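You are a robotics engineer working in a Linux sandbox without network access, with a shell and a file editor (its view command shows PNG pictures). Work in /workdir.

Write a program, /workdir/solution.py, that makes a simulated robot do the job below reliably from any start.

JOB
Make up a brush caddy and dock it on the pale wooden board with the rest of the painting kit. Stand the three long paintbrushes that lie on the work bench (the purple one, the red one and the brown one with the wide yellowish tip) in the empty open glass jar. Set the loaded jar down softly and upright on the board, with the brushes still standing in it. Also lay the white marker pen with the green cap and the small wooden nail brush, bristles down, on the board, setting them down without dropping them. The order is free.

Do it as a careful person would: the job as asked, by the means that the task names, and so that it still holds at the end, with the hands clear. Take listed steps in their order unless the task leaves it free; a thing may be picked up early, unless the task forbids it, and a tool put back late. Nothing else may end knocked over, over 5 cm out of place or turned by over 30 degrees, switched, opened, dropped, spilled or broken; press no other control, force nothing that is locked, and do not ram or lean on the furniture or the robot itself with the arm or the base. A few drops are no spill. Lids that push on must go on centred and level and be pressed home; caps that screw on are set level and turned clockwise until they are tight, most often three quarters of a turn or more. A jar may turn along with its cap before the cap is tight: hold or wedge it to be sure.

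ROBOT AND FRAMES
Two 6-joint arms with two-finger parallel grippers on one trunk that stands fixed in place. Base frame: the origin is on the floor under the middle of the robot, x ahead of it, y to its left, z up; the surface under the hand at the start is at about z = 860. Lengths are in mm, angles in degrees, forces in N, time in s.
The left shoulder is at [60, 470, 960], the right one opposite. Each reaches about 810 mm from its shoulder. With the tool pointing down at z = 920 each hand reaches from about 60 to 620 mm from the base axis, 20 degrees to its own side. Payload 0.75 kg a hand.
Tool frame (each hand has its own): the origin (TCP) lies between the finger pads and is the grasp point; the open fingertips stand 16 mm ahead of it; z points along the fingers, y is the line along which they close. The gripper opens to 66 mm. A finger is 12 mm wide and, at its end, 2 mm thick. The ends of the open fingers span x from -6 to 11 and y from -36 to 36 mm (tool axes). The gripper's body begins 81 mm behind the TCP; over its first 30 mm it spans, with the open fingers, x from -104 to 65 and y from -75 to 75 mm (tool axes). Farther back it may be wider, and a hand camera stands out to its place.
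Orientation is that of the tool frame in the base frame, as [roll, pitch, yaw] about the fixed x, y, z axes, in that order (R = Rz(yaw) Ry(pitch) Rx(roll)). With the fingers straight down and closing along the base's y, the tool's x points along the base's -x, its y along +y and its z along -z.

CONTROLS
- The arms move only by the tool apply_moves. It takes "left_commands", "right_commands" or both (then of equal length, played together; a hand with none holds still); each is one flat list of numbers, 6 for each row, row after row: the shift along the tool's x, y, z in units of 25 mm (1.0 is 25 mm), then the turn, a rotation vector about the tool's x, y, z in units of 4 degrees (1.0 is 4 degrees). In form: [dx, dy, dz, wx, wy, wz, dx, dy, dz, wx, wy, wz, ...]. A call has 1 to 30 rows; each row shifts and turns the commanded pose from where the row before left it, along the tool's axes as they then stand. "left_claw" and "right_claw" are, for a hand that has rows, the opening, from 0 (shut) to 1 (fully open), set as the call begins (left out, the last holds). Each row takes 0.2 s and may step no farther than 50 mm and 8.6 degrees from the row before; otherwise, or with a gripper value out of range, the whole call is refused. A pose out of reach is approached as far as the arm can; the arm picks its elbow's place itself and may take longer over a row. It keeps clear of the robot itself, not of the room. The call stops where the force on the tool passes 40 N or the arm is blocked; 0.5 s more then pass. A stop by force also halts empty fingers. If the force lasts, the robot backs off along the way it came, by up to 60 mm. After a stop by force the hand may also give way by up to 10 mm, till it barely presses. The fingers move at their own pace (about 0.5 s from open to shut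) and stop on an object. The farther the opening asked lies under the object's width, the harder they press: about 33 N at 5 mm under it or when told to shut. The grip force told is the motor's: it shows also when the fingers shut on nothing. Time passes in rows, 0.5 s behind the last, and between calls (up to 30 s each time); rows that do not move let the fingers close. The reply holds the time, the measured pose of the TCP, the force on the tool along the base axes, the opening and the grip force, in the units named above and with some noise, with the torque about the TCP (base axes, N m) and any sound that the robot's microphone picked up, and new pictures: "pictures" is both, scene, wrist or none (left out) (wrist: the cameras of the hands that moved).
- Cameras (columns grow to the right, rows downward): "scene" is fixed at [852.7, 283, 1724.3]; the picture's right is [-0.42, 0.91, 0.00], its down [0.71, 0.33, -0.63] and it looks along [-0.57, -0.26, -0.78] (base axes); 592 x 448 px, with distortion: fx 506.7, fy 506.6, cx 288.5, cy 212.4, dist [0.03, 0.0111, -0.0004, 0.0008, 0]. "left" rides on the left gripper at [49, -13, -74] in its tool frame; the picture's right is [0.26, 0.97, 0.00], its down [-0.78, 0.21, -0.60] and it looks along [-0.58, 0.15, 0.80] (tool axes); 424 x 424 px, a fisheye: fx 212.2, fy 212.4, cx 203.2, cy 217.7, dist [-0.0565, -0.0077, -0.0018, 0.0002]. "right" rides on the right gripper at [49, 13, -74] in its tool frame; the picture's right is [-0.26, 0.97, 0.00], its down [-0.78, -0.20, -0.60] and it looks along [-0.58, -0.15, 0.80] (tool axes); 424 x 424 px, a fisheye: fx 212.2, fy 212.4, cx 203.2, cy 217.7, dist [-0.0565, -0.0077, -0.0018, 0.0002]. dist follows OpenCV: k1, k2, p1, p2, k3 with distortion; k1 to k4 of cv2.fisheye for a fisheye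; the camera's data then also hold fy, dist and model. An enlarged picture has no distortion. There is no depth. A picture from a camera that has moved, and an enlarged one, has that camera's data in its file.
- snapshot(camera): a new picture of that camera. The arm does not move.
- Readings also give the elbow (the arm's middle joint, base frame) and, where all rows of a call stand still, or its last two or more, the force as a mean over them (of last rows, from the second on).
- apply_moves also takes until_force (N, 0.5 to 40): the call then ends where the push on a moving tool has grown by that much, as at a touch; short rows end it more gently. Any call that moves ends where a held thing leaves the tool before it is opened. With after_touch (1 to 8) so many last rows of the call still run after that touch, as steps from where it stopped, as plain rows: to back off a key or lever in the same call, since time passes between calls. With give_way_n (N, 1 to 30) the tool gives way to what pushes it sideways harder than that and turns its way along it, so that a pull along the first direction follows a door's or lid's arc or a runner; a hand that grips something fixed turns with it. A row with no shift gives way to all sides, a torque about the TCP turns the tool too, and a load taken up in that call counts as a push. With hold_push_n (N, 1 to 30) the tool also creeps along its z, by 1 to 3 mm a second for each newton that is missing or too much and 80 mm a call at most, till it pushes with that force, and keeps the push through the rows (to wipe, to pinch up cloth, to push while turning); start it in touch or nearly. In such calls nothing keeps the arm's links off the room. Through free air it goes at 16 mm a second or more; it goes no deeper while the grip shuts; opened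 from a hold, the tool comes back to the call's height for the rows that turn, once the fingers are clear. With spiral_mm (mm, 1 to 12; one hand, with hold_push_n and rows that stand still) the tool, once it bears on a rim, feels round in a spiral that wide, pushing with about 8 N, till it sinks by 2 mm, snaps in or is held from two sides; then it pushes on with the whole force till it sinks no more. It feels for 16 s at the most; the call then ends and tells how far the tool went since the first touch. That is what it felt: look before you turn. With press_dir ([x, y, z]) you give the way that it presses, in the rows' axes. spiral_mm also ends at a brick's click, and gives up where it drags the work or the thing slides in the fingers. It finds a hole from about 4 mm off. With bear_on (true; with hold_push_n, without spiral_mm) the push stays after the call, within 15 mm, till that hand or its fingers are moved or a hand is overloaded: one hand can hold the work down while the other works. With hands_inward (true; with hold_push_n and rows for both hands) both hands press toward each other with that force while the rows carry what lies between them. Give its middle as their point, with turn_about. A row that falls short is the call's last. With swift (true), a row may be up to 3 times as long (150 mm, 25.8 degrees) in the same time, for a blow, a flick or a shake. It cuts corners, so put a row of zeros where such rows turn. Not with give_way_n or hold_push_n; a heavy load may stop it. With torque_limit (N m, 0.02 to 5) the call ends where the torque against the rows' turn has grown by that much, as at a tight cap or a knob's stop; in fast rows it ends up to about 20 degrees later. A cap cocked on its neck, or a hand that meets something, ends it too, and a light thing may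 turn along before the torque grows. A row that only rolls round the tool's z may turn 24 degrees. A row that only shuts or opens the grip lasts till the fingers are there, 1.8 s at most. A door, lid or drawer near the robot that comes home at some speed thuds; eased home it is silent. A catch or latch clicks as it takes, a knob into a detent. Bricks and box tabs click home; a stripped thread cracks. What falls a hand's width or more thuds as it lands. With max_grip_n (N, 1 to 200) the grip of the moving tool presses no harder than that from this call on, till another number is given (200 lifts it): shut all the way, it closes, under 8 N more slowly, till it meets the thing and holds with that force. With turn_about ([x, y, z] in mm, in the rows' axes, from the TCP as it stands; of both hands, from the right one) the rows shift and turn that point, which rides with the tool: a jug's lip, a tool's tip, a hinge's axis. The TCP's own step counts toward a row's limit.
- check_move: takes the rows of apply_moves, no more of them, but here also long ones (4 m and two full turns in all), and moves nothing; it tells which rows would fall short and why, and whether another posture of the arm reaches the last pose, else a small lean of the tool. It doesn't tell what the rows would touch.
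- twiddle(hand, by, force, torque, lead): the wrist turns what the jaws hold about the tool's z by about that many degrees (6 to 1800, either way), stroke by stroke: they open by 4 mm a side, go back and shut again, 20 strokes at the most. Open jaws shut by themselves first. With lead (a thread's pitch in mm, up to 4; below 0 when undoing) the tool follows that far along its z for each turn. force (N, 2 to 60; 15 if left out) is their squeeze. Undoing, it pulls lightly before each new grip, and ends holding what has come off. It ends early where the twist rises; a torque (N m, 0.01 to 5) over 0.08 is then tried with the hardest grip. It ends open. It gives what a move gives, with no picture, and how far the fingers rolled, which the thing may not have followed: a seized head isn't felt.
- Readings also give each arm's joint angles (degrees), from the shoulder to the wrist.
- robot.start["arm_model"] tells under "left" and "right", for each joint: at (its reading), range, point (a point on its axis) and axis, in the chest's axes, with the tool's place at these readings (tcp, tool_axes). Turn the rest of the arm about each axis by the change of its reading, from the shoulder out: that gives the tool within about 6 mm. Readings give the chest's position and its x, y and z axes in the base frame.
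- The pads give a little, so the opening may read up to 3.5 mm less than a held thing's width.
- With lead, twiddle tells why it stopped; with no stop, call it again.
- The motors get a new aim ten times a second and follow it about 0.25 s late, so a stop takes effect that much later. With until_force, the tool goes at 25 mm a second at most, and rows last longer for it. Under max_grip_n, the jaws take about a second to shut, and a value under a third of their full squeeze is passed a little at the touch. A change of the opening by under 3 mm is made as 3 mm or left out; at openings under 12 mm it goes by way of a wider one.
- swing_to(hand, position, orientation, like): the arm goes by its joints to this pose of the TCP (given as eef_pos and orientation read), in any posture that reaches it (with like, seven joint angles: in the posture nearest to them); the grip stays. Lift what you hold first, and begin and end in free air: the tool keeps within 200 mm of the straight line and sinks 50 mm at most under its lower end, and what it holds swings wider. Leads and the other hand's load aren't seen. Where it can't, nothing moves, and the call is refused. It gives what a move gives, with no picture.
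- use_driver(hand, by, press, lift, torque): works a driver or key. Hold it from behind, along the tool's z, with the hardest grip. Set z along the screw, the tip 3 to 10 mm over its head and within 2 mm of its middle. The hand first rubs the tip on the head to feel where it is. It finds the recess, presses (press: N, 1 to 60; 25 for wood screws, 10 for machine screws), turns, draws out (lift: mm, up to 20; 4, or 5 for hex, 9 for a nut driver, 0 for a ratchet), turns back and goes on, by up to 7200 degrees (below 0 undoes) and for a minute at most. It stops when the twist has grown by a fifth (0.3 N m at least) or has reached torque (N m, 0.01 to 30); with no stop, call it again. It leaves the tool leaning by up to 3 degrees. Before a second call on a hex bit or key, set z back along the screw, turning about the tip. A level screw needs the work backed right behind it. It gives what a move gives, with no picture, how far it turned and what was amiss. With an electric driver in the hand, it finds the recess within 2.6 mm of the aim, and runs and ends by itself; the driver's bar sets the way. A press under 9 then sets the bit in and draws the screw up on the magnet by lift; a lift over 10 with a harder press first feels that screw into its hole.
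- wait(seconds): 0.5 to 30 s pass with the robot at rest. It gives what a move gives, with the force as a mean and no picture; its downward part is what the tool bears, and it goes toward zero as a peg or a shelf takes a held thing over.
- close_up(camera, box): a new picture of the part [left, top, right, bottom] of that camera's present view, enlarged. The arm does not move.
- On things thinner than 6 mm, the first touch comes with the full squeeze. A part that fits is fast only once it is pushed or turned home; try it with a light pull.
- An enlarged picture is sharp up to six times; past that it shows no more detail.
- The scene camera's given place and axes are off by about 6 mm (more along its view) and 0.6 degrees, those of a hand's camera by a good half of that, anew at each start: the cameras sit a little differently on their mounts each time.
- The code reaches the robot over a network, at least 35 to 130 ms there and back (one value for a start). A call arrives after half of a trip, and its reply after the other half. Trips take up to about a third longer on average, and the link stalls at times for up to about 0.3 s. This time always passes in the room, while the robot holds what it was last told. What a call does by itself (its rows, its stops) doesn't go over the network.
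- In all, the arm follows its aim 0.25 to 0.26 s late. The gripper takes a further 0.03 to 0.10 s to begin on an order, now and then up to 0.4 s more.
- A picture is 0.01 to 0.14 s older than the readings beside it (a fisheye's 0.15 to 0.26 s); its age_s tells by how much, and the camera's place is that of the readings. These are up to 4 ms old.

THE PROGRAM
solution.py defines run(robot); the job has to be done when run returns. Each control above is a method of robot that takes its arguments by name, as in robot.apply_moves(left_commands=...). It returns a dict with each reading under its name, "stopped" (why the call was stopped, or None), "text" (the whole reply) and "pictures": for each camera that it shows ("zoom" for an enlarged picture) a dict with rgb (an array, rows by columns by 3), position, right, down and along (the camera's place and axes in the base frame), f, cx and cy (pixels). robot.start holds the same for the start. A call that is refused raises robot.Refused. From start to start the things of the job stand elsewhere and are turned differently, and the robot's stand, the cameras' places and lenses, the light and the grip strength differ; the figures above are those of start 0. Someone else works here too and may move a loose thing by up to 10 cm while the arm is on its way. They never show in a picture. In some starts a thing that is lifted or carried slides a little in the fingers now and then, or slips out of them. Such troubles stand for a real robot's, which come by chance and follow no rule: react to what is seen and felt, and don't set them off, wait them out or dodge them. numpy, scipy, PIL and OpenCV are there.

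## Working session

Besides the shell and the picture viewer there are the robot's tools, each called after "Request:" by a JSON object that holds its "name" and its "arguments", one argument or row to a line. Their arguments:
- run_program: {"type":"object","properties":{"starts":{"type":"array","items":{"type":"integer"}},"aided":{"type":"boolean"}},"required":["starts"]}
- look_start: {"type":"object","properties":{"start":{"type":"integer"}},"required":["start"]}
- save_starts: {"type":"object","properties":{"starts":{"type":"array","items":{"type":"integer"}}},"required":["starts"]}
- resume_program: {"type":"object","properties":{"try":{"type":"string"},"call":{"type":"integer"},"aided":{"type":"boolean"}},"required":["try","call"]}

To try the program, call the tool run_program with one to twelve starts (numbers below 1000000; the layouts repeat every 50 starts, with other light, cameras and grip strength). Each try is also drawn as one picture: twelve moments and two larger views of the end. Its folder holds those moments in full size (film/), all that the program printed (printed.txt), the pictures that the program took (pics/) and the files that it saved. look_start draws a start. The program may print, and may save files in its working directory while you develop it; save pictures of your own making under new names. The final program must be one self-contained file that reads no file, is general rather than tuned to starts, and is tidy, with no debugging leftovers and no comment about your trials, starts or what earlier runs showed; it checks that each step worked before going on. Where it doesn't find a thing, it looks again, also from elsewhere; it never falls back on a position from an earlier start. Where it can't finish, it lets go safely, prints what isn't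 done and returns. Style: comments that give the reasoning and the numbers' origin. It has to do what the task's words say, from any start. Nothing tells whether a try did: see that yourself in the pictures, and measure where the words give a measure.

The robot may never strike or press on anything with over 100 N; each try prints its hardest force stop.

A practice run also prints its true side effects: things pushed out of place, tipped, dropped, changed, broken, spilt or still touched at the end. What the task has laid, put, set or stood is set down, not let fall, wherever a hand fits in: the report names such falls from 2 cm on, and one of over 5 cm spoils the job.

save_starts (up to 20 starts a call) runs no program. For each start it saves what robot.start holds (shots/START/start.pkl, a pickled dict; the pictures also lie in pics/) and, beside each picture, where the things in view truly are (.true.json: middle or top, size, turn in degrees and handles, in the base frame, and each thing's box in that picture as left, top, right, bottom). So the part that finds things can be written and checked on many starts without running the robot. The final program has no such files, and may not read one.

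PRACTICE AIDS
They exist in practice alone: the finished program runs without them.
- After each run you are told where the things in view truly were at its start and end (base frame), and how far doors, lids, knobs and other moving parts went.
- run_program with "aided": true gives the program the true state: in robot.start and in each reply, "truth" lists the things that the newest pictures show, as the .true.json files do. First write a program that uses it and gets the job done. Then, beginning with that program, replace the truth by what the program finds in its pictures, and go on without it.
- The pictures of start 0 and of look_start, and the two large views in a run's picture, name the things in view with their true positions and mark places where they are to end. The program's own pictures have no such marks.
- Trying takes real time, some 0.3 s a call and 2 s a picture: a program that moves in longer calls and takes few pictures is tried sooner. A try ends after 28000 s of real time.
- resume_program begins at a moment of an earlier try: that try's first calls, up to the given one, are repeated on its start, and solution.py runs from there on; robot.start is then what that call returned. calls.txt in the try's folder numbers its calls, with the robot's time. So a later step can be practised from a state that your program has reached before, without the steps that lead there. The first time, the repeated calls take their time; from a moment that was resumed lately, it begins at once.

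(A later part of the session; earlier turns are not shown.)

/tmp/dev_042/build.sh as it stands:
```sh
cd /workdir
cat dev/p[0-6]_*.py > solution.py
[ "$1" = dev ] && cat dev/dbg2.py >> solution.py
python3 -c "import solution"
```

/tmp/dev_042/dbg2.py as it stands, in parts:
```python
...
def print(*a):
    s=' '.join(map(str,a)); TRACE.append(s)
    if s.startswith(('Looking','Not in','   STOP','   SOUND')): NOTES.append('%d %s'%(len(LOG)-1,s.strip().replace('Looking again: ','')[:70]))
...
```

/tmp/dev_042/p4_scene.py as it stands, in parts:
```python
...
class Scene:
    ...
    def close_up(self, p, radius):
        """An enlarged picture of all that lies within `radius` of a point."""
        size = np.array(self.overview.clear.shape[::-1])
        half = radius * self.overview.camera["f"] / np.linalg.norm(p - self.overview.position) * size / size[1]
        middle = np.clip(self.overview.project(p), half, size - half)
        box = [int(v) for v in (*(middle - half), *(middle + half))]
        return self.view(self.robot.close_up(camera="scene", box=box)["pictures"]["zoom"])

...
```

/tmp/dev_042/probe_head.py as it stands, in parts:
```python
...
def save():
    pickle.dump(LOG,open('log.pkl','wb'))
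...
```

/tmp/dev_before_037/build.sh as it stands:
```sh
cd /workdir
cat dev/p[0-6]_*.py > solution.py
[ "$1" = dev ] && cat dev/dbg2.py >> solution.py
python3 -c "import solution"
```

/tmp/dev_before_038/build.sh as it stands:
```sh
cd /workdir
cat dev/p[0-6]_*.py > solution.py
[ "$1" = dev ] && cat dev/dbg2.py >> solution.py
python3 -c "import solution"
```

```bash
cd /workdir; cat dev/p0_head.py dev/p1_geom.py; sed -n 1,200p dev/p2_vision.py
```

```text
"""Make up the brush caddy and dock it on the board, with the marker and the nail brush beside it.

The work goes in rounds. A round parks the hands, surveys the bench with the fixed camera and moves the
one thing that is easiest to move. So each step is checked by the next survey, and whatever has slipped
or been shifted is found again where it now lies.

Things are recognised by their shapes, drawn as the camera would see them and matched against maps of
colour and edges. The soft arms err by more than the jar's mouth allows, so each pick is homed in with
the hand camera, heights are felt by touch, and what is held is sighted before it is let go.

Lengths are in mm and angles in degrees, in the base frame unless another is named.
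"""
import copy
from collections import Counter
from itertools import product

import cv2
import numpy as np
from scipy.spatial import ConvexHull
from scipy.spatial.transform import Rotation

# ------------------------------------------------------------------ geometry

UP = np.array([0.0, 0.0, 1.0])


def turn(axis, degrees):
    return Rotation.from_rotvec(np.asarray(axis, float) * np.radians(degrees)).as_matrix()


def heading(degrees):
    return np.array([np.cos(np.radians(degrees)), np.sin(np.radians(degrees)), 0.0])


def bearing(v):
    return float(np.degrees(np.arctan2(v[1], v[0])))


def wrap(degrees, period=360.0):
    return (degrees + period / 2) % period - period / 2


def unit(v):
    return v / np.linalg.norm(v)


def at_height(p, z):
    return np.array([p[0], p[1], z], float)


def tool_axes(azimuth, tilt):
    """Fingers down with the tool's x along `azimuth`, then leant by `tilt` toward that side.

    A negative tilt leans the other way, which puts the hand camera underneath."""
    h, t = heading(azimuth), np.radians(tilt)
    x, z = h * np.cos(t) + UP * np.sin(t), h * np.sin(t) - UP * np.cos(t)
    return np.column_stack([x, np.cross(z, x), z])


# Link lengths and joint ranges as robot.start["arm_model"] gives them.
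SHOULDER = {"left": np.array([60.0, 470.0, 960.0]), "right": np.array([60.0, -470.0, 960.0])}
SIGN = {"left": 1, "right": -1}
UPPER_ARM, FOREARM, WRIST_TO_TCP, ELBOW_OFFSET = 305.9, 300.0, 199.8, 11.3
JOINT_LOW = np.array([-175, -104, 2, -175, -105, -175.0])
JOINT_HIGH = np.array([175, 70, 178, 175, 126, 175.0])
STRAIGHT_WRIST = np.array([[0, 0, 1], [0, 1, 0], [-1, 0, 0.0]])


def joints_for(side, p, R):
    """Joint angles (elbow up, wrist bent downward) for a tool pose, or None out of reach."""
    w = p - WRIST_TO_TCP * R[:, 2] - SHOULDER[side]
    d = np.linalg.norm(w)
    if not 120 < d < UPPER_ARM + FOREARM:
        return None
    rise = np.degrees(np.arcsin(w[2] / d))
    upper = rise + np.degrees(np.arccos((UPPER_ARM**2 + d**2 - FOREARM**2) / (2 * UPPER_ARM * d)))
    fore = rise - np.degrees(np.arccos((FOREARM**2 + d**2 - UPPER_ARM**2) / (2 * FOREARM * d)))
    M = (turn(UP, bearing(w)) @ turn([0, 1, 0], -fore)).T @ R @ STRAIGHT_WRIST.T
    wrist = np.degrees([np.arctan2(M[1, 0], -M[2, 0]), np.arccos(np.clip(M[0, 0], -1, 1)),
                        np.arctan2(M[0, 1], M[0, 2])])
    shoulder = 90 - upper - ELBOW_OFFSET
    return np.array([bearing(w), shoulder, 90 - shoulder - fore, *wrist])


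def pose_at(side, q):
    """The tool's place and axes at the joint angles q."""
    waist = turn(UP, q[0])
    upper = waist @ turn([0, 1, 0], q[1] + ELBOW_OFFSET - 90)
    fore = waist @ turn([0, 1, 0], q[1] + q[2] - 90)
    R = fore @ turn([1, 0, 0], q[3]) @ turn([0, 1, 0], q[4]) @ turn([1, 0, 0], q[5]) @ STRAIGHT_WRIST
    return SHOULDER[side] + UPPER_ARM * upper[:, 0] + FOREARM * fore[:, 0] + WRIST_TO_TCP * R[:, 2], R


def reachable(side, p, R):
    """Joints for a pose that lies well inside every limit, else None.

    The wrist stays bent by 14 degrees or more: near straight, a small step of the
    tool takes a half turn of the forearm. The elbow stays 15 degrees short of stretched.
    The last joint keeps 10 degrees in hand for what the hand camera may correct."""
    q = joints_for(side, p, R)
    if q is None or np.any(q < JOINT_LOW + 4) or np.any(q > JOINT_HIGH - 3):
        return None
    return q if q[4] >= 14 and q[2] >= 26 and abs(q[5]) <= 165 else None


FINGER_TIP = 16.0       # ahead of the TCP
FINGER_ENDS = [0, 1, 5, 6]      # the front two of each finger's five pieces


def block(x, y, z):
    return np.array([(a, b, c) for a in x for b in y for c in z], float)


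def finger_bodies(gap):
    """Both fingers in the tool frame, as convex pieces: they widen and thicken behind the tips."""
    # Along the tool's z: the place, half the width (about x = 3) and the thickness.
    stations = [(FINGER_TIP, 5, 2), (4, 8, 6.5), (-10, 12, 12), (-35, 19, 20), (-52, 26, 24), (-72, 26, 24)]
    return [np.vstack([block((3 - w, 3 + w), (side * gap / 2, side * (gap / 2 + t)), [z]) for z, w, t in pair])
            for side in (-1, 1) for pair in zip(stations, stations[1:])]


def hand_bodies(gap):
    """The whole hand in the tool frame: fingers, their rail, the two cameras' mounts and the wrist."""
    return finger_bodies(gap) + [block((-24, 24), (-75, 75), (-100, -72)), block((-112, -24), (-25, 25), (-135, -83)),
                                 block((24, 65), (-24, 24), (-100, -70)), block((-40, 25), (-35, 35), (-200, -100))]


# -------------------------------------------------------------------- things

BENCH_Z = 860.0
BOARD_HEIGHT, JAR_HEIGHT = 18.0, 86.0
JAR_RADIUS, RIM_RADIUS, MOUTH_RADIUS = 33.5, 28.0, 23.0


def rod(*stations):
    """Outline from (distance along the thing, width) pairs."""
    s = np.array(stations, float)
    return np.vstack([s * [1, 0.5], s[::-1] * [1, -0.5]])


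def slab(length, width, corner):
    """Outline of a rectangle with rounded corners."""
    a = np.radians(np.concatenate([np.linspace(k, k + 90, 5) for k in (0, 90, 180, 270)]))
    signs = np.repeat([[1, 1], [-1, 1], [-1, -1], [1, -1]], 5, axis=0)
    return signs * [length / 2 - corner, width / 2 - corner] + corner * np.column_stack([np.cos(a), np.sin(a)])


def circle(radius):
    return slab(2 * radius, 2 * radius, radius)


def cylinder(first, last, radius=9):
    """Points on the ends of a cylinder that lies along x."""
    return np.array([(x, y, radius + z) for x in (first, last) for y, z in circle(radius)])


# Shapes in mm, measured in rectified close-ups; +x runs to the bristles or to the cap.
# cue: the map it shows in. level: height of the outline that is matched, above its support.
# enough: the score that confirms it in a close-up. near: the same from just above it, where less of it shows.
# grip: the point that the fingers take, `ahead` of the TCP; it is `width` thick, and they come `gap` apart.
# spare: how much higher than that it can still be held.
# hue: (R - G, B - G) of a handle, in logs, against the bench.
HANDLE = dict(cue="thin", level=5, height=10, enough=0.6, near=0.5, ahead=11, width=9, gap=34, spare=2.5)
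THINGS = {
    "board": dict(cue="wood", level=BOARD_HEIGHT, height=BOARD_HEIGHT, enough=0.4, near=0.35,
                  outline=slab(180, 130, 1)),
    "jar": dict(cue="glass", level=JAR_HEIGHT - 1, height=JAR_HEIGHT, enough=0.45, near=0.22,
                outline=circle(JAR_RADIUS), grip=(0, 0, 83), ahead=7, width=2 * RIM_RADIUS, gap=66, spare=7),
    "nail brush": dict(cue="wood", level=32, height=34, enough=0.5, near=0.4, outline=slab(95, 36, 12),
                       grip=(0, 0, 25), ahead=7, width=36, gap=62, spare=3),
    "marker": dict(cue="green", level=9, height=18, enough=0.55, near=0.35, outline=rod((-67.5, 18), (67.5, 18)),
                   grip=(2, 0, 9), ahead=7, width=18, gap=42, spare=4),
    "purple brush": dict(HANDLE, grip=(20, 0, 5), hue=(0.22, 0.17), outline=rod(
        (-103, 3.5), (-45, 9), (-10, 10), (45, 9.5), (83, 14), (103, 16))),
    "red brush": dict(HANDLE, grip=(26, 0, 5), hue=(0.56, 0.1), outline=rod(
        (-97, 2.5), (-45, 7), (0, 9.5), (50, 9), (82, 13), (97, 14))),
    "brown brush": dict(HANDLE, grip=(18, 0, 5), hue=(0.22, -0.25), outline=rod(
        (-99.5, 3), (-35, 9.5), (30, 9.5), (66, 14), (90, 22), (99.5, 18))),
}
BRUSHES = ["purple brush", "red brush", "brown brush"]
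HANGING_LEAN = 5        # of a brush that is held on end, away from the hand


def hanging(azimuth):
    """The direction from the tip to the bristles of a brush that is held on end."""
    return turn(heading(azimuth + 90), HANGING_LEAN) @ UP


class Sighting:
    """Where a thing was seen: `p` is the point of its support under its middle."""

    def __init__(self, name, p, yaw=0.0, score=0.0):
        self.name, self.p, self.yaw, self.score = name, np.asarray(p, float), float(yaw), float(score)
        self.lead = 0.0         # how much better a brush fits this way round than end for end

    def place(self, points):
        """Points of the thing's own frame in the base frame."""
        points = np.atleast_2d(np.asarray(points, float))
        return self.p + points @ turn(UP, self.yaw)[:, :points.shape[1]].T

    def body(self, margin=0.0):
        """Corners of the prism that holds the thing, `margin` wider all round."""
        outline = THINGS[self.name]["outline"]
        foot = self.place(outline + margin * np.sign(outline))
        return np.vstack([foot, foot + UP * THINGS[self.name]["height"]])

    def ring(self, height, scale=1.0):
        """Points about 5 mm apart along the outline, `height` above the support."""
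        corners = THINGS[self.name]["outline"] * scale
        corners = np.vstack([corners, corners[:1]])
        run = np.append(0, np.cumsum(np.linalg.norm(np.diff(corners, axis=0), axis=1)))
        steps = np.arange(0, run[-1], 5)
        return self.place(np.column_stack([np.interp(steps, run, c) for c in corners.T])) + UP * height

    def surface(self):
        """Points on the thing's sides and top."""
        top = THINGS[self.name]["height"]
        return np.vstack([self.ring(z) for z in np.arange(top, 0, -15)] + [self.ring(top, s) for s in (0.3, 0.65)])

    def inset(self, points):
        """How far the outermost of the points lies inside this thing's rectangle, seen from above."""
        own = (np.atleast_2d(points) - self.p) @ turn(UP, self.yaw)
        return (THINGS[self.name]["outline"].max(0) - np.abs(own[:, :2])).min()


# -------------------------------------------------------------------- seeing

UNSURE = 0.35       # the cue's value at a point out of sight, which speaks neither for a thing nor against it


def ramp(values, low, high):
    return np.clip((values - low) / (high - low), 0, 1).astype(np.float32)


def disc(pixels):
    size = int(round(pixels)) | 1
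    return cv2.getStructuringElement(cv2.MORPH_ELLIPSE, (size, size))


def filled(shape, outlines):
    """Outlines (in pixels) drawn into a 0/1 image."""
    image = np.zeros(shape, np.uint8)
    for outline in outlines:
        cv2.fillPoly(image, [np.round(np.asarray(outline) * 16).astype(np.int32)], 1, shift=4)
    return image


def hull(points):
    return cv2.convexHull(np.asarray(points, np.float32))[:, 0]


class View:
    """A picture with its camera. `hidden` are convex bodies that block the view."""

    def __init__(self, picture, hidden=()):
        self.camera = picture
        self.position = np.asarray(picture["position"], float)
        self.axes = np.column_stack([picture[k] for k in ("right", "down", "along")])
        self.rgb = np.asarray(picture["rgb"], np.float32)
        shape = self.rgb.shape[:2]
        self.clear = 1 - filled(shape, [hull(self.project(body)) for body in hidden])
        if picture.get("model") == "fisheye":
            # The lens draws a circle as wide as the picture; the corners stay black.
            v, u = np.indices(shape)
            self.clear[np.hypot(u - shape[1] / 2, v - shape[0] / 2) > shape[0] / 2 - 5] = 0
        self.white = np.ones(3, np.float32)
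        colours, seen = self.sample(self.grid(np.array([430, 0, BENCH_Z]), (220, 600), 5))
        if seen.sum() > 20:
            # The pale blue bench is the brightest thing in blue; only shining wood comes near, and that is redder.
            colours = colours[seen & (colours[..., 2] > 0.8 * np.percentile(colours[seen, 2], 97))]
            warmth = colours[:, 0] / colours[:, 2]
            self.white = np.median(colours[warmth < np.percentile(warmth, 10) + 0.1], axis=0)

    def without(self, bodies):
        """The same view with more bodies blocking it."""
        view = copy.copy(self)
        view.clear = self.clear & ~filled(self.clear.shape, [hull(self.project(body)) for body in bodies])
        return view

    def project(self, points):
        c = self.camera
        x, y, z = np.moveaxis((np.asarray(points, float) - self.position) @ self.axes, -1, 0)
        if c.get("model") == "fisheye":
            k, r = c["dist"], np.hypot(x, y) + 1e-9
            t = np.minimum(np.arctan2(r, z), 1.5)
            scale = t * (1 + k[0] * t**2 + k[1] * t**4 + k[2] * t**6 + k[3] * t**8) / r
            x, y = x * scale, y * scale
        else:
            x, y = x / np.maximum(z, 1), y / np.maximum(z, 1)
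            if c.get("dist") is not None:
                k, r2 = c["dist"], np.minimum(x * x + y * y, 2)
                scale = 1 + k[0] * r2 + k[1] * r2**2 + k[4] * r2**3
                x, y = (x * scale + 2 * k[2] * x * y + k[3] * (r2 + 2 * x * x),
                        y * scale + k[2] * (r2 + 2 * y * y) + 2 * k[3] * x * y)
        return np.stack([c["cx"] + c["f"] * x, c["cy"] + c.get("fy", c["f"]) * y], -1)

    @staticmethod
    def grid(centre, half, mm, axes=np.eye(3)):
        """Points of a plane about `centre`: columns along axes[:, 0], rows along axes[:, 1]."""
        nu, nv = (int(round(h / mm)) for h in half)
        v, u = np.mgrid[-nv:nv + 1, -nu:nu + 1] * float(mm)
        return centre + u[..., None] * axes[:, 0] + v[..., None] * axes[:, 1]

    def sample(self, points, mm=0.0):
        """Colours (1 is the bench's) at a grid of points, and which of the points are in sight."""
        at = np.clip(self.project(points), -5, 2000).astype(np.float32)
        rgb = self.rgb
        middle = points[points.shape[0] // 2, points.shape[1] // 2]
        pixels = mm * self.camera["f"] / np.linalg.norm(middle - self.position)
        if pixels > 1.5:                # a coarse grid would skip thin lines
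            rgb = cv2.GaussianBlur(rgb, (0, 0), 0.35 * pixels)
        colours = cv2.remap(rgb, at[..., 0], at[..., 1], cv2.INTER_LINEAR, borderMode=cv2.BORDER_REPLICATE)
        seen = cv2.remap(self.clear, at[..., 0], at[..., 1], cv2.INTER_NEAREST) > 0
        return (colours + 4) / self.white, seen

    def cast(self, points, through, normal=UP):
        """Where the camera's rays through the points meet a plane."""
        rays = np.asarray(points, float) - self.position
        return self.position + rays * ((through - self.position) @ normal / (rays @ normal))[..., None]


def bare(view, points, mm=0.0):
    """Which points of a grid show the bench and nothing else."""
    colours, seen = view.sample(points, mm)
    return seen & (colours.min(-1) > 0.7) & (np.ptp(colours, axis=-1) < 0.12)
```

```bash
cd /workdir; cat > solution.py <<'E'
from PIL import Image
def run(robot):
    s = robot.start
    print(s["stopped"], s["left_eef_pos"], s["left_orientation"], s["left_force"], s["left_joint angles"])
    r = robot.close_up(camera="scene", box=[270, 60, 470, 230])
    Image.fromarray(r["pictures"]["zoom"]["rgb"]).save("probe.png")
    for t in r.get("truth") or []:
        if any(k in t["name"] for k in ("red flat", "open empty")):
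            print({k: t[k] for k in t if k in ("name", "centre", "yaw", "tilt", "foot_top_z")})
E
```

```text
(no output)
```

Request:
{"name": "resume_program", "arguments": {
  "try": "042_start48",
  "call": 202,
  "aided": true
}}

```text
start 48: the program ran to its end; ended at 358 s after 1 calls; force stops 0; side effects: brush red is still touched; picture: runs/050_start48/film.png
truly, at the start (base frame, mm): purple flat brush middle [440.0, 220.0, 865.0], turned -90.0 degrees; open empty jar middle [459.0, 59.0, 903.0], turned 23.0 degrees; red flat brush middle [374.0, 261.0, 865.0], turned -89.0 degrees; wide bristle brush middle [446.0, -305.0, 865.0], turned 72.0 degrees; birch painting panel middle [331.0, -9.0, 869.0], turned -94.0 degrees; marker pen middle [274.0, 311.0, 869.0], turned 98.0 degrees; nail brush middle [338.0, -294.0, 877.0], turned -98.0 degrees; red-stained jar lid middle [597.0, -37.0, 865.0], turned 90.0 degrees; red pigment jar middle [632.0, -133.0, 917.0], turned -90.0 degrees
truly, at the end (base frame, mm): purple flat brush middle [377.0, 56.0, 974.0], turned 17.0 degrees; open empty jar middle [358.0, 42.0, 921.0], turned 23.0 degrees; red flat brush middle [349.0, 237.0, 1047.0], turned -94.0 degrees; wide bristle brush middle [379.0, 45.0, 970.0], turned 13.0 degrees; birch painting panel middle [331.0, -9.0, 869.0], turned -94.0 degrees; marker pen middle [290.0, -8.0, 887.0], turned 85.0 degrees; nail brush middle [348.0, -43.0, 895.0], turned 124.0 degrees; pigment spoon middle [600.0, 225.0, 867.0], turned 5.0 degrees; navy jar lid middle [634.0, 81.0, 865.0], turned -90.0 degrees; red-stained jar lid middle [597.0, -37.0, 865.0], turned 90.0 degrees; granite grinding slab middle [615.0, 385.0, 870.0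], turned -87.0 degrees; batch stamp middle [480.0, -720.0, 899.0], turned -90.0 degrees; violet-stained jar lid middle [671.0, 18.0, 865.0], turned 90.0 degrees; weighing dish middle [400.0, 540.0, 875.0], turned -90.0 degrees; blue-stained jar lid middle [705.0, 74.0, 865.0], turned 90.0 degrees; violet pigment jar middle [670.0, -58.0, 917.0], turned -90.0 degrees
None [351.0, 179.2, 1061.6] [-158.8, 13.3, 95.6] [16.9, -11.5, 6.4] [33.9, 14.4, 0.0, 74.3, 23.6, 99.4, -50.8]
{'name': 'open empty jar', 'centre': [358.0, 42.0, 921.0], 'yaw': 23.0, 'tilt': 0, 'foot_top_z': [878.0, 964.0]}
{'name': 'red flat brush', 'centre': [349.0, 237.0, 1047.0], 'yaw': -94.0, 'tilt': 5, 'foot_top_z': [1034.0, 1060.0]}
```

Request:
{"name": "resume_program", "arguments": {
  "try": "042_start48",
  "call": 203,
  "aided": true
}}

```text
start 48: the program ran to its end; ended at 360 s after 1 calls; force stops 0; side effects: brush red is still touched; brush purple is still touched; brush red does not stay where it was left; brush purple does not stay where it was left; picture: runs/051_start48/film.png
truly, at the start (base frame, mm): purple flat brush middle [440.0, 220.0, 865.0], turned -90.0 degrees; open empty jar middle [459.0, 59.0, 903.0], turned 23.0 degrees; red flat brush middle [374.0, 261.0, 865.0], turned -89.0 degrees; wide bristle brush middle [446.0, -305.0, 865.0], turned 72.0 degrees; birch painting panel middle [331.0, -9.0, 869.0], turned -94.0 degrees; marker pen middle [274.0, 311.0, 869.0], turned 98.0 degrees; nail brush middle [338.0, -294.0, 877.0], turned -98.0 degrees; red-stained jar lid middle [597.0, -37.0, 865.0], turned 90.0 degrees; red pigment jar middle [632.0, -133.0, 917.0], turned -90.0 degrees
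truly, at the end (base frame, mm): purple flat brush middle [388.0, 49.0, 972.0], turned 6.0 degrees; open empty jar middle [361.0, 42.0, 923.0], turned 22.0 degrees; red flat brush middle [412.0, 171.0, 924.0], turned -93.0 degrees; wide bristle brush middle [388.0, 38.0, 970.0], turned 2.0 degrees; birch painting panel middle [331.0, -9.0, 869.0], turned -94.0 degrees; marker pen middle [290.0, -8.0, 887.0], turned 85.0 degrees; nail brush middle [348.0, -43.0, 895.0], turned 124.0 degrees; navy jar lid middle [634.0, 81.0, 865.0], turned -90.0 degrees; pigment spoon middle [600.0, 225.0, 867.0], turned 5.0 degrees; red-stained jar lid middle [597.0, -37.0, 865.0], turned 90.0 degrees; violet-stained jar lid middle [671.0, 18.0, 865.0], turned 90.0 degrees; blue-stained jar lid middle [705.0, 74.0, 865.0], turned 90.0 degrees; violet pigment jar middle [670.0, -58.0, 917.0], turned -90.0 degrees; red pigment jar middle [632.0, -133.0, 917.0], turned -90.0 degrees; blue pigment jar middle [742.0, 22.0, 903.0], turned -90.0 degrees; granite grinding slab middle [615.0, 385.0, 870.0], turned -87.0 degrees
None [413.9, 114.8, 944.1] [-161.9, 18.6, 95.8] [-6.7, 10.6, 21.3] [35.2, 31.5, 0.0, 70.2, 25.9, 81.5, -56.7]
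{'name': 'open empty jar', 'centre': [361.0, 42.0, 923.0], 'yaw': 22.0, 'tilt': 5, 'foot_top_z': [876.0, 970.0]}
{'name': 'red flat brush', 'centre': [412.0, 171.0, 924.0], 'yaw': -93.0, 'tilt': 2, 'foot_top_z': [919.0, 929.0]}
```

```bash
cd /workdir; ls runs/051_start48; python -c "
import cv2,numpy as np
a=cv2.imread('runs/050_start48/probe.png');b=cv2.imread('runs/051_start48/probe.png');cv2.imwrite('view/a.png',np.hstack([a,b]))"; cat dev/p4_scene.py
```

```text
calls.txt
film
film.png
pics
printed.txt
probe.png
solution.py
# --------------------------------------------------------------------- scene

class Scene:
    """What is known of the bench, kept up to date with the fixed camera."""

    def __init__(self, robot, arms):
        self.robot, self.arms = robot, arms
        self.aim = np.eye(3)            # turns the camera's given axes into its true ones
        self.seen = {}                  # name: its last sighting
        self.standing = {}              # brush in the jar: the way that it leans
        self.misses = []                # sightings at which a hand then found nothing
        self.overview = View(robot.start["pictures"]["scene"])
        self.untouched = None           # the bench as the first survey showed it
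        self.clutter = np.empty((0, 3))

    def view(self, picture):
        return View(dict(picture, **{axis: self.aim @ picture[axis] for axis in ("right", "down", "along")}))

    def snapshot(self):
        return self.unblocked(self.view(self.robot.snapshot(camera="scene")["pictures"]["scene"]))

    def close_up(self, p, radius):
        """An enlarged picture of all that lies within `radius` of a point."""
        size = np.array(self.overview.clear.shape[::-1])
        half = radius * self.overview.camera["f"] / np.linalg.norm(p - self.overview.position) * size / size[1]
        middle = np.clip(self.overview.project(p), half, size - half)
        box = [int(v) for v in (*(middle - half), *(middle + half))]
        return self.view(self.robot.close_up(camera="scene", box=box)["pictures"]["zoom"])

    def jar_close_up(self, jar):
        return self.close_up(jar.p + UP * JAR_HEIGHT, 105)

    def unblocked(self, view):
        return view.without([body for arm in self.arms.values() for body in arm.silhouette()])

    def apart_from(self, view, name):
        """The view less the known things that could hide `name` or pass for it."""
        hiding = []
        if name != "nail brush":        # that one stands taller than all that lies about it
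            hiding += [thing.body(3) for thing in self.seen.values() if thing.name not in (name, "board", "jar")]
        if name != "jar" and "jar" in self.seen:
            hiding += [*jar_bodies(self.seen["jar"].p), *self.fans()]
        # A shaded side of the board is a brown streak, and its corner has half the outline of a nail brush.
        if name in (*BRUSHES, "nail brush") and "board" in self.seen:
            corners = self.seen["board"].place([(90, 65), (-90, 65), (-90, -65), (90, -65)])
            post = block((-3, 3), (-3, 3), (0, BOARD_HEIGHT))
            hiding += [np.vstack([a + post, b + post]) for a, b in zip(corners, np.roll(corners, 1, axis=0))]
        return view.without(hiding)

    def fans(self):
        """Where each standing brush may be. Its tip is at the wall and it rests on the far rim,
        which leans it by 20 to 31 degrees; the next ones may push it round along the rim."""
        rim = self.seen["jar"].p + UP * JAR_HEIGHT
        return [np.array([rim + heading(azimuth + swing) * (17 + s * np.sin(lean)) + UP * s * np.cos(lean)
                          for swing in range(-45, 46, 15) for lean in np.radians([20, 31]) for s in range(0, 116, 15)])
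                for azimuth in self.standing.values()]

    def obstacles(self, *apart):
        """Points on all known things but those named."""
        things = [thing.surface() for thing in self.seen.values() if thing.name not in apart]
        fans = self.fans() if "jar" in self.seen and "standing" not in apart else []
        return np.vstack([np.empty((0, 3)), *things, *fans])

    def on_board(self, name, overhang=np.inf):
        """Whether a thing rests on the board, with no more than `overhang` over its edge."""
        thing, board = self.seen.get(name), self.seen.get("board")
        return bool(thing and board and thing.p[2] > BENCH_Z and board.inset(thing.ring(0)) > -overhang)

    def change(self, view, before, thing):
        """The share of a thing's outline that is in sight and looks different from an earlier view."""
        ring = thing.ring(THINGS[thing.name]["level"], 0.95)[:, None]
        return np.mean(change_map(self.apart_from(view, thing.name), before, ring) > 0.7)

    def unsure(self, view, thing):
        """Whether a thing has not been seen since the hand left it, or its place looks different now."""
        return not thing.score or self.change(view, self.overview, thing) > 0.08

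    def hidden(self, view, thing):
        """Whether so much of a thing is out of sight that it can't be expected to be recognised."""
        ring = thing.ring(THINGS[thing.name]["level"])[:, None]
        return self.apart_from(view, thing.name).sample(ring)[1].mean() < 0.75

    def has_fallen(self, view, brush):
        """Whether a streak is a brush that has left the jar: it is new, and it doesn't start in the jar's mouth."""
        if "jar" in self.seen:
            mouth = self.seen["jar"].p + UP * JAR_HEIGHT
            line = view.cast(brush.place([(x, 0, 5) for x in range(-160, 161, 5)]), mouth)
            if np.linalg.norm(line - mouth, axis=1).min() < MOUTH_RADIUS:
                return False
        return brush.score > 0.55 and self.change(view, self.untouched, brush) > 0.25

    def board_moved(self):
        """Whether what the arm leaves in sight of the board fits clearly better somewhere else.

        With half of it hidden, a shift by 50 mm still makes a difference of 0.15 or more."""
        board, view = self.seen["board"], self.apart_from(self.snapshot(), "board")
        here, anywhere = (scan(view, "board", board.p, reach, [board.yaw], 2)[0].score for reach in (6, 110))
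        return anywhere > here + 0.12

    def places_for(self, view, name):
        """Rough sightings of a thing, on the bench or on the board."""
        view = self.apart_from(view, name)
        if name != "nail brush" or "board" not in self.seen:
            return candidates(view, name)
        board = self.seen["board"]
        roughs = candidates(view.without([board.body(3)]), name)
        if self.untouched:      # the board was bare then, so its grain doesn't count
            fits = scan(view, name, board.p + UP * BOARD_HEIGHT, 90, np.arange(0, 180, 4), 1.5, count=3)
            roughs += [fit for fit in fits if self.change(view, self.untouched, fit) > 0.08]
        return roughs

    def inspect(self, rough):
        """A rough sighting checked and fitted in a close-up."""
        name, kind = rough.name, THINGS[rough.name]
        if name != "board" and "board" in self.seen:
            # A thing on the board appears where one on the bench would lie 13 mm farther off.
            raised = self.overview.cast(rough.p + UP * kind["level"], UP * (BENCH_Z + BOARD_HEIGHT + kind["level"]))
            if self.seen["board"].inset(raised) > 0:
                rough = Sighting(name, raised - UP * kind["level"], rough.yaw)
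        if name == "jar":
            return fit_rim(self.unblocked(self.jar_close_up(rough)), rough, 28)
        view = self.unblocked(self.close_up(rough.p, kind["outline"].max() + 45))
        return refine(self.apart_from(view, name), rough, reach=20, swing=8)

    def doubt(self, thing):
        """What a sighting loses because a hand has been there in vain; a true match scores 0.2 over a false one."""
        return 0.15 * sum(miss.name == thing.name and np.linalg.norm(miss.p - thing.p) < 25 for miss in self.misses)

    def confirm(self, roughs, allowance=0.0):
        """Keep and give the one of the rough sightings that a close-up bears out best, if any."""
        best = None
        for rough in sorted(roughs, key=lambda rough: self.doubt(rough) - rough.score):
            if best is None or rough.score - self.doubt(rough) > best.score - 0.1:
                fit = self.inspect(rough)
                fit.score -= self.doubt(fit)
                if fit.score > (best.score if best else THINGS[fit.name]["enough"] - allowance):
                    best = fit
        if best:
            self.seen[best.name] = best
        return best

    def find(self, view, names):
        """Find anew the named things whose place looks different. They may be alike, so the surest match goes first."""
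        lost = [name for name in names if name not in self.seen
                or self.unsure(view, self.seen[name]) and not self.confirm([self.seen[name]], 0.08)]
        # A standing brush is looked for only in case it has fallen out.
        while found := self.confirm([rough for name in lost for rough in self.places_for(view, name)
                                     if name not in self.standing or self.has_fallen(view, rough)]):
            lost.remove(found.name)
        for last in [self.seen[name] for name in lost if name in self.seen]:
            # Off the board the nail brush is plain to see; if it shows nowhere else, it is still there.
            if not self.hidden(view, last) and not wood_on_wood(last):
                del self.seen[last.name]

    def survey(self):
        """Look at the whole bench: first for things that can hide others, last for brushes that should be standing."""
        view = self.snapshot()
        carried = [arm.held.name for arm in self.arms.values() if arm.held]
        lying = [name for name in BRUSHES if name not in self.standing]
        for names in ["board"], ["jar"], ["nail brush"], ["marker"], lying, list(self.standing):
            self.find(view, [name for name in names if name not in carried])
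        self.overview, self.untouched = view, self.untouched or view
        self.clutter = clutter(self.apart_from(view, None).without([t.body(8) for t in self.seen.values()]))

    def bare_spots(self, around):
        """Points of the bench, up to 270 mm from a point, with nothing but bench for 25 mm all round."""
        points = View.grid(at_height(around, BENCH_Z), (270, 270), 5)
        view = self.snapshot()      # what the arm hides now, the last survey showed
        free = np.where(view.sample(points)[1], bare(view, points, 5), bare(self.overview, points, 5))
        free = cv2.erode(free.astype(np.uint8), disc(11))
        return points[::6, ::6][free[::6, ::6] > 0]

    def near_edge(self, name):
        """Whether the bench may end where the open fingertips will stand beside a thing, or 14 mm farther out."""
        reach = THINGS[name]["gap"] / 2 + 14
        return not bare(self.overview, self.seen[name].place([(0, -reach), (0, reach)])[None]).all()
```

View /workdir/view/a.png

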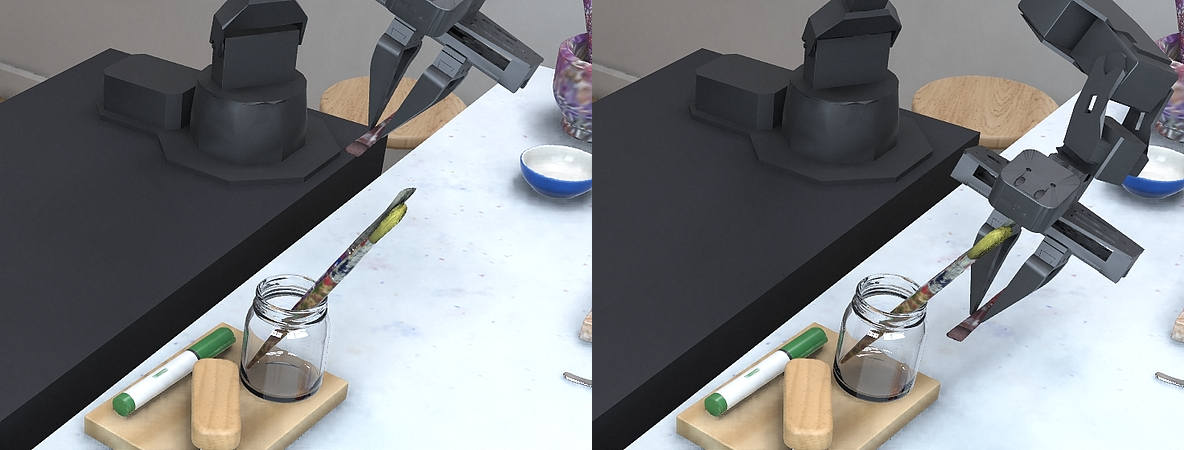

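```bash
cd /workdir; sh dev/build.sh; sed -n 200,420p dev/p2_vision.py; cat runs/042_start48/pics/210_left.json
```

```text
def surroundings(colours, pixels):
    """The colours with every dark feature narrower than `pixels` painted over."""
    smooth = cv2.GaussianBlur(colours, (0, 0), 0.8)
    return cv2.morphologyEx(smooth, cv2.MORPH_CLOSE, np.ones((int(pixels) | 1,) * 2, np.uint8))


def cue_map(cue, view, points, mm):
    """How much each point of a grid looks like a kind of thing: 0 to 1, UNSURE where it can't be told."""
    colours, seen = view.sample(points, mm)
    r, g, b = np.moveaxis(np.log(colours), -1, 0)
    if cue == "thin":       # brushes keep under 0.6 of the light in some channel, shadows over 0.85
        backdrop = surroundings(colours, 28 / mm)
        likeness, sure = ramp((colours / backdrop).min(-1), 0.85, 0.6), backdrop[..., 1] > 0.45
    elif cue == "green":
        likeness, sure = ramp(g - np.maximum(r, b), 0.06, 0.22), True
    elif cue == "wood":
        # The brighter wood looks, the less of its colour is left: a third under a sheen, a fifth if overexposed.
        gain = 1 + 2 * ramp(r, -0.2, 0.15) + 3 * ramp(view.white.min(), 250, 258) * ramp(g, -0.1, -0.03)
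        likeness = ramp((r - b) * gain, 0.12, 0.3) * ramp((g - b) * gain, 0.05, 0.15)
        # Dark wood may be a side in the shade or the floor beyond the bench.
        likeness, sure = likeness * (1 - (1 - UNSURE) * ramp(r, -0.45, -0.7)), True
    elif cue == "lines":    # the edges of glass refract into lines a millimetre wide
        grey = np.clip(128 + 70 * g, 0, 255).astype(np.uint8)
        fine = np.abs(grey / 70 - cv2.medianBlur(grey, int(4 / mm) | 1) / 70)
        likeness, sure = ramp(cv2.GaussianBlur(fine, (0, 0), 0.8 / mm), 0.02, 0.1), True
    else:                   # glass, twice: the bench seen through it is grey, and its edges are narrow dark lines
        grey = ramp((colours / surroundings(colours, 100 / mm)).mean(-1), 0.92, 0.72) * ramp(g, -1.3, -0.95)
        dark = ramp((colours / surroundings(colours, 14 / mm)).mean(-1), 0.95, 0.8)
        likeness = np.dstack([grey, dark]) * ramp(colours.max(-1) / colours.min(-1), 1.4, 1.2)[..., None]
        seen, sure = seen[..., None], True
    return np.where(seen & sure, likeness, UNSURE).astype(np.float32)


def edge_field(image, faint):
    """Edges as vectors at twice their angle, so that it doesn't matter which side is the brighter.

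    Their length nears 1 where the slope per pixel is well over `faint`."""
    down, right = np.gradient(cv2.GaussianBlur(image.astype(np.float32), (0, 0), 1), axis=(0, 1))
    slope = np.atleast_3d(right + 1j * down)
    field = (slope**2).sum(-1) / ((np.abs(slope)**2).sum(-1) + faint**2)
    return np.dstack([field.real, field.imag]).astype(np.float32)


def edge_map(view, points, mm, faint=0.06):
    """The sharp edges on a grid of points; shadows and wood grain change by under 0.03 a mm."""
    colours, seen = view.sample(points, mm)
    return edge_field(np.log(colours + 0.05), faint * mm) * seen[..., None]


def glass_edges(view, points, mm):
    """Edges as faint as those of glass, less those of the dark brushes, which would pass for a side of the jar."""
    dark = (view.sample(points, mm)[0][..., 1] < 0.4).astype(np.uint8)
    broad = cv2.dilate(cv2.morphologyEx(dark, cv2.MORPH_OPEN, disc(3.5 / mm)), disc(7 / mm))
    return edge_map(view, points, mm, 0.02) * (1 - broad)[..., None]


def wood_edges(view, points, mm):
    """The sharp edges that have wood on one side at least."""
    wood = (cue_map("wood", view, points, mm) > 0.3).astype(np.uint8)
    return edge_map(view, points, mm) * cv2.dilate(wood, disc(5 / mm))[..., None]


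def change_map(view, before, points, tint=0.0):
    """How much a grid of points differs from an earlier view, the hand's soft shadows aside.

    What is looked for is dark, and may not show against a dark ground with at least that tint."""
    (now, seen), (then, seen_then) = view.sample(points), before.sample(points)
    change = cv2.GaussianBlur(np.log((now + 0.05) / (then + 0.05)), (0, 0), 1)
    # A shadow dims all colours alike, by a fifth at most.
    likeness = np.maximum(ramp(np.abs(change).max(-1), 0.18, 0.4), ramp(np.ptp(change, axis=-1), 0.1, 0.25))
    alike = (then[..., 1] < 0.45) & (np.ptp(then, axis=-1) >= tint)
    likeness = np.where(alike, np.maximum(likeness, UNSURE), likeness)
    return np.where(seen & seen_then, likeness, UNSURE).astype(np.float32)


class Sheet:
    """A sheet through `centre`, on which bodies are drawn as the camera sees them. It is level unless given axes."""

    def __init__(self, view, centre, size, mm, axes=np.eye(3)):
        self.view, self.centre, self.mm, self.half, self.axes = view, centre, mm, int(size / mm), axes

    def draw(self, *bodies, convex=True):
        shadows = (self.view.cast(body, self.centre, self.axes[:, 2]) - self.centre for body in bodies)
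        outlines = [shadow @ self.axes[:, :2] / self.mm + self.half for shadow in shadows]
        return filled((2 * self.half + 1,) * 2, map(hull, outlines) if convex else outlines)

    def stencil(self, parts, body, beyond=None):
        """Weights that sum to 1 over the parts and to -1 over a 7 mm band round them, off the body."""
        band = cv2.dilate(np.max(parts, axis=0), disc(17 / self.mm)) & ~body
        gaps = [band] if beyond is None else [band, beyond]
        return sum(sign * mask / max(mask.sum(), 1) / len(masks)
                   for sign, masks in ((1.0, parts), (-1.0, gaps)) for mask in masks)

    @staticmethod
    def outline(body):
        """Weights for an edge map along a drawn body's outline."""
        field = edge_field(body, 0.25)
        return field / max(np.linalg.norm(field, axis=-1).sum(), 1)

    def hoop(self, middle, inner, outer):
        """A level ring between two radii, drawn."""
        inside, outside = (self.draw(Sighting("jar", middle).place(circle(radius))) for radius in (inner, outer))
        return outside & ~inside

    def cropped(self, weights):
        dv, du = np.abs(np.argwhere(weights)[:, :2] - self.half).max(0, initial=1)
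        return weights[self.half - dv:self.half + dv + 1, self.half - du:self.half + du + 1].astype(np.float32)

    def scores(self, stencils, reach, cue_of):
        """The best score, and the stencil that gave it, for each shift within `reach` (x, y in mm)."""
        stencils = [self.cropped(weights) for weights in stencils]
        reach = np.round(np.broadcast_to(reach, 2) / self.mm).astype(int)
        half = reach + np.max([s.shape[1::-1] for s in stencils], axis=0) // 2
        cue = cue_of(View.grid(self.centre, half * self.mm, self.mm, self.axes))
        scores = []
        for weights in stencils:
            v, u = (np.array(cue.shape[:2]) - weights.shape[:2]) // 2 - reach[::-1]
            scores.append(cv2.matchTemplate(cue[v:cue.shape[0] - v, u:cue.shape[1] - u], weights, cv2.TM_CCORR))
        return np.max(scores, axis=0), np.argmax(scores, axis=0)

    def peak(self, scores):
        """The index of the best score and the shift that it stands for."""
        v, u = np.unravel_index(scores.argmax(), scores.shape)
        return (v, u), self.axes[:, :2] @ [u - scores.shape[1] // 2, v - scores.shape[0] // 2] * self.mm


def jar_bodies(foot):
    """The jar's neck and its belly."""
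    def rings(*layers):
        return np.vstack([Sighting("jar", foot + UP * z).place(circle(radius)) for radius, z in layers])

    return rings((RIM_RADIUS, JAR_HEIGHT - 1), (29, 68)), rings((29, 70), (33.3, 59), (33.3, 8), (29.5, 1))


def wood_on_wood(thing):
    """The nail brush has the board's colour; there only its outline shows."""
    return thing.name == "nail brush" and thing.p[2] > BENCH_Z


def stencil_of(sheet, thing):
    """The stencil of a thing of the job at a supposed place."""
    outline, level = THINGS[thing.name]["outline"], THINGS[thing.name]["level"]

    def layer(height, shape=outline):
        return thing.place(shape) + UP * height

    if thing.name in BRUSHES:   # weighted by length, not by area, or the slender end would hardly count
        body = cv2.dilate(sheet.draw(layer(1), layer(5), layer(9), convex=False), disc(3 / sheet.mm))
        core = sheet.draw(layer(level), convex=False)
        lengths = [sheet.draw(layer(level, rod((x, 30), (x + 35, 30)))) for x in range(-105, 105, 35)]
        return sheet.stencil([core & length for length in lengths], body)
    if thing.name == "marker":  # its green plug and cap, less what the white barrel hides of them
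        plug, barrel, cap = (sheet.draw(thing.place(cylinder(*ends))) for ends in ((-66, -58), (-58, 23), (23, 68)))
        camera = (sheet.view.position - thing.p) @ heading(thing.yaw)
        parts = [plug & ~(barrel * (camera > -58)), cap & ~(barrel * (camera < 23))]
        return sheet.stencil(parts, parts[0] | parts[1])
    if thing.name == "jar":     # greyest at its foot, unless that mirrors the light; then its lines have to do
        body = sheet.draw(*jar_bodies(thing.p))
        lines = [sheet.hoop(thing.p + UP * level, MOUTH_RADIUS - 1, RIM_RADIUS), sheet.hoop(thing.p + UP * 3, 24, 32),
                 body & ~cv2.erode(body, disc(9 / sheet.mm))]
        foot = sheet.draw(layer(3, circle(30)))
        return np.dstack([0.5 * sheet.stencil([foot, body], body), sheet.stencil(lines, body)])
    # The nail brush's wood ends 16 mm above its support, where its bristles begin.
    if wood_on_wood(thing):     # its faint edges score half when they match; the top one is rounded off by 4 mm
        return 1.5 * sheet.outline(sheet.draw(np.vstack([layer(16), layer(level - 4)])))
    body = sheet.draw(np.vstack([layer(16 if thing.name == "nail brush" else 0), layer(level)]))
    return sheet.stencil([body & ~cv2.erode(body, disc(24 / sheet.mm))], body)


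def scan(view, name, near, reach, yaws, mm, count=1, axes=np.eye(3)):
    """The best matches of a thing within `reach` (mm along the two level axes) of `near`, at the given yaws."""
    kind = THINGS[name]
    sheet = Sheet(view, near + UP * kind["level"], 1.25 * kind["outline"].max() + 1.5 * kind["level"] + 15, mm, axes)
    stencils = [stencil_of(sheet, Sighting(name, near, yaw)) for yaw in yaws]
    if wood_on_wood(Sighting(name, near)):
        scores, which = sheet.scores(stencils, reach, lambda points: wood_edges(view, points, mm))
    else:
        scores, which = sheet.scores(stencils, reach, lambda points: cue_map(kind["cue"], view, points, mm))
    found = []
    for _ in range(count):
        at, shift = sheet.peak(scores)
        found.append(Sighting(name, near + shift, yaws[which[at]], scores[at]))
        # Rule out this match, and the same streak matched farther along itself.
        zone = rod((-150, 22), (150, 22)) if name in BRUSHES else circle(35)
        gone = (found[-1].place(zone) - near) @ axes[:, :2] / mm + np.array(scores.shape[::-1]) // 2
        scores[filled(scores.shape, [gone]) > 0] = -1
    return found


def fit_rim(view, jar, reach):
    """The jar fitted in a close-up, by the fine lines of its neck and outline."""
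    sheet = Sheet(view, jar.p + UP * (JAR_HEIGHT - 1), 150, 0.7)
    body = sheet.draw(*jar_bodies(jar.p))
    # The neck has a second ring where it meets the shoulder; left out, that one could pass for the rim.
    rings = sheet.hoop(sheet.centre, MOUTH_RADIUS, RIM_RADIUS) | sheet.hoop(jar.p + UP * 72, 24, 29)
    stencil = sheet.stencil([rings, body & ~cv2.erode(body, disc(6 / sheet.mm))], body)
    scores, _ = sheet.scores([stencil], reach, lambda points: cue_map("lines", view, points, sheet.mm))
    at, shift = sheet.peak(scores)
    return Sighting("jar", jar.p + shift, 0, scores[at])


def fit_tip(view, tip, azimuth, reach, before=None):
    """How far a hanging brush's tip appears from `tip`, at that height, and the score of the match.

    It is looked for within `reach`, along the line of sight and across it: as a change
    from an earlier view if one is given, else as a dark streak against the bench."""
    def cue_of(points):
        return change_map(view, before, points, 0.08) if before else cue_map("thin", view, points, sheet.mm)

    sheet = Sheet(view, tip, 130, 0.7, turn(UP, bearing(tip - view.position)))
    stencils = []
    for swing in range(-15, 16, 5):
        along = turn(unit(view.position - tip), swing) @ hanging(azimuth)
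        axes = np.array([along, unit(np.cross(along, view.position - tip))])
        point, shaft, body, beyond = (sheet.draw(tip + rod(*stations) @ axes) for stations in (
            [(1, 1.5), (20, 2)], [(20, 2), (60, 4)], [(-2, 6), (60, 13), (85, 14)], [(-22, 3), (-3, 3)]))
        stencils.append(sheet.stencil([point, shaft], body, beyond))
    scores, _ = sheet.scores(stencils, reach, cue_of)
    at, shift = sheet.peak(scores)
    return shift, scores[at]
{"position": [410.0, 199.9, 956.0], "right": [0.8857, 0.2514, -0.3902], "down": [0.4595, -0.594, 0.6603], "along": [-0.0657, -0.7641, -0.6417], "f": 212.2, "cx": 203.2, "cy": 217.7, "fy": 212.4, "dist": [-0.0565, -0.0077, -0.0018, 0.0002], "model": "fisheye", "age_s": 0.191}
```

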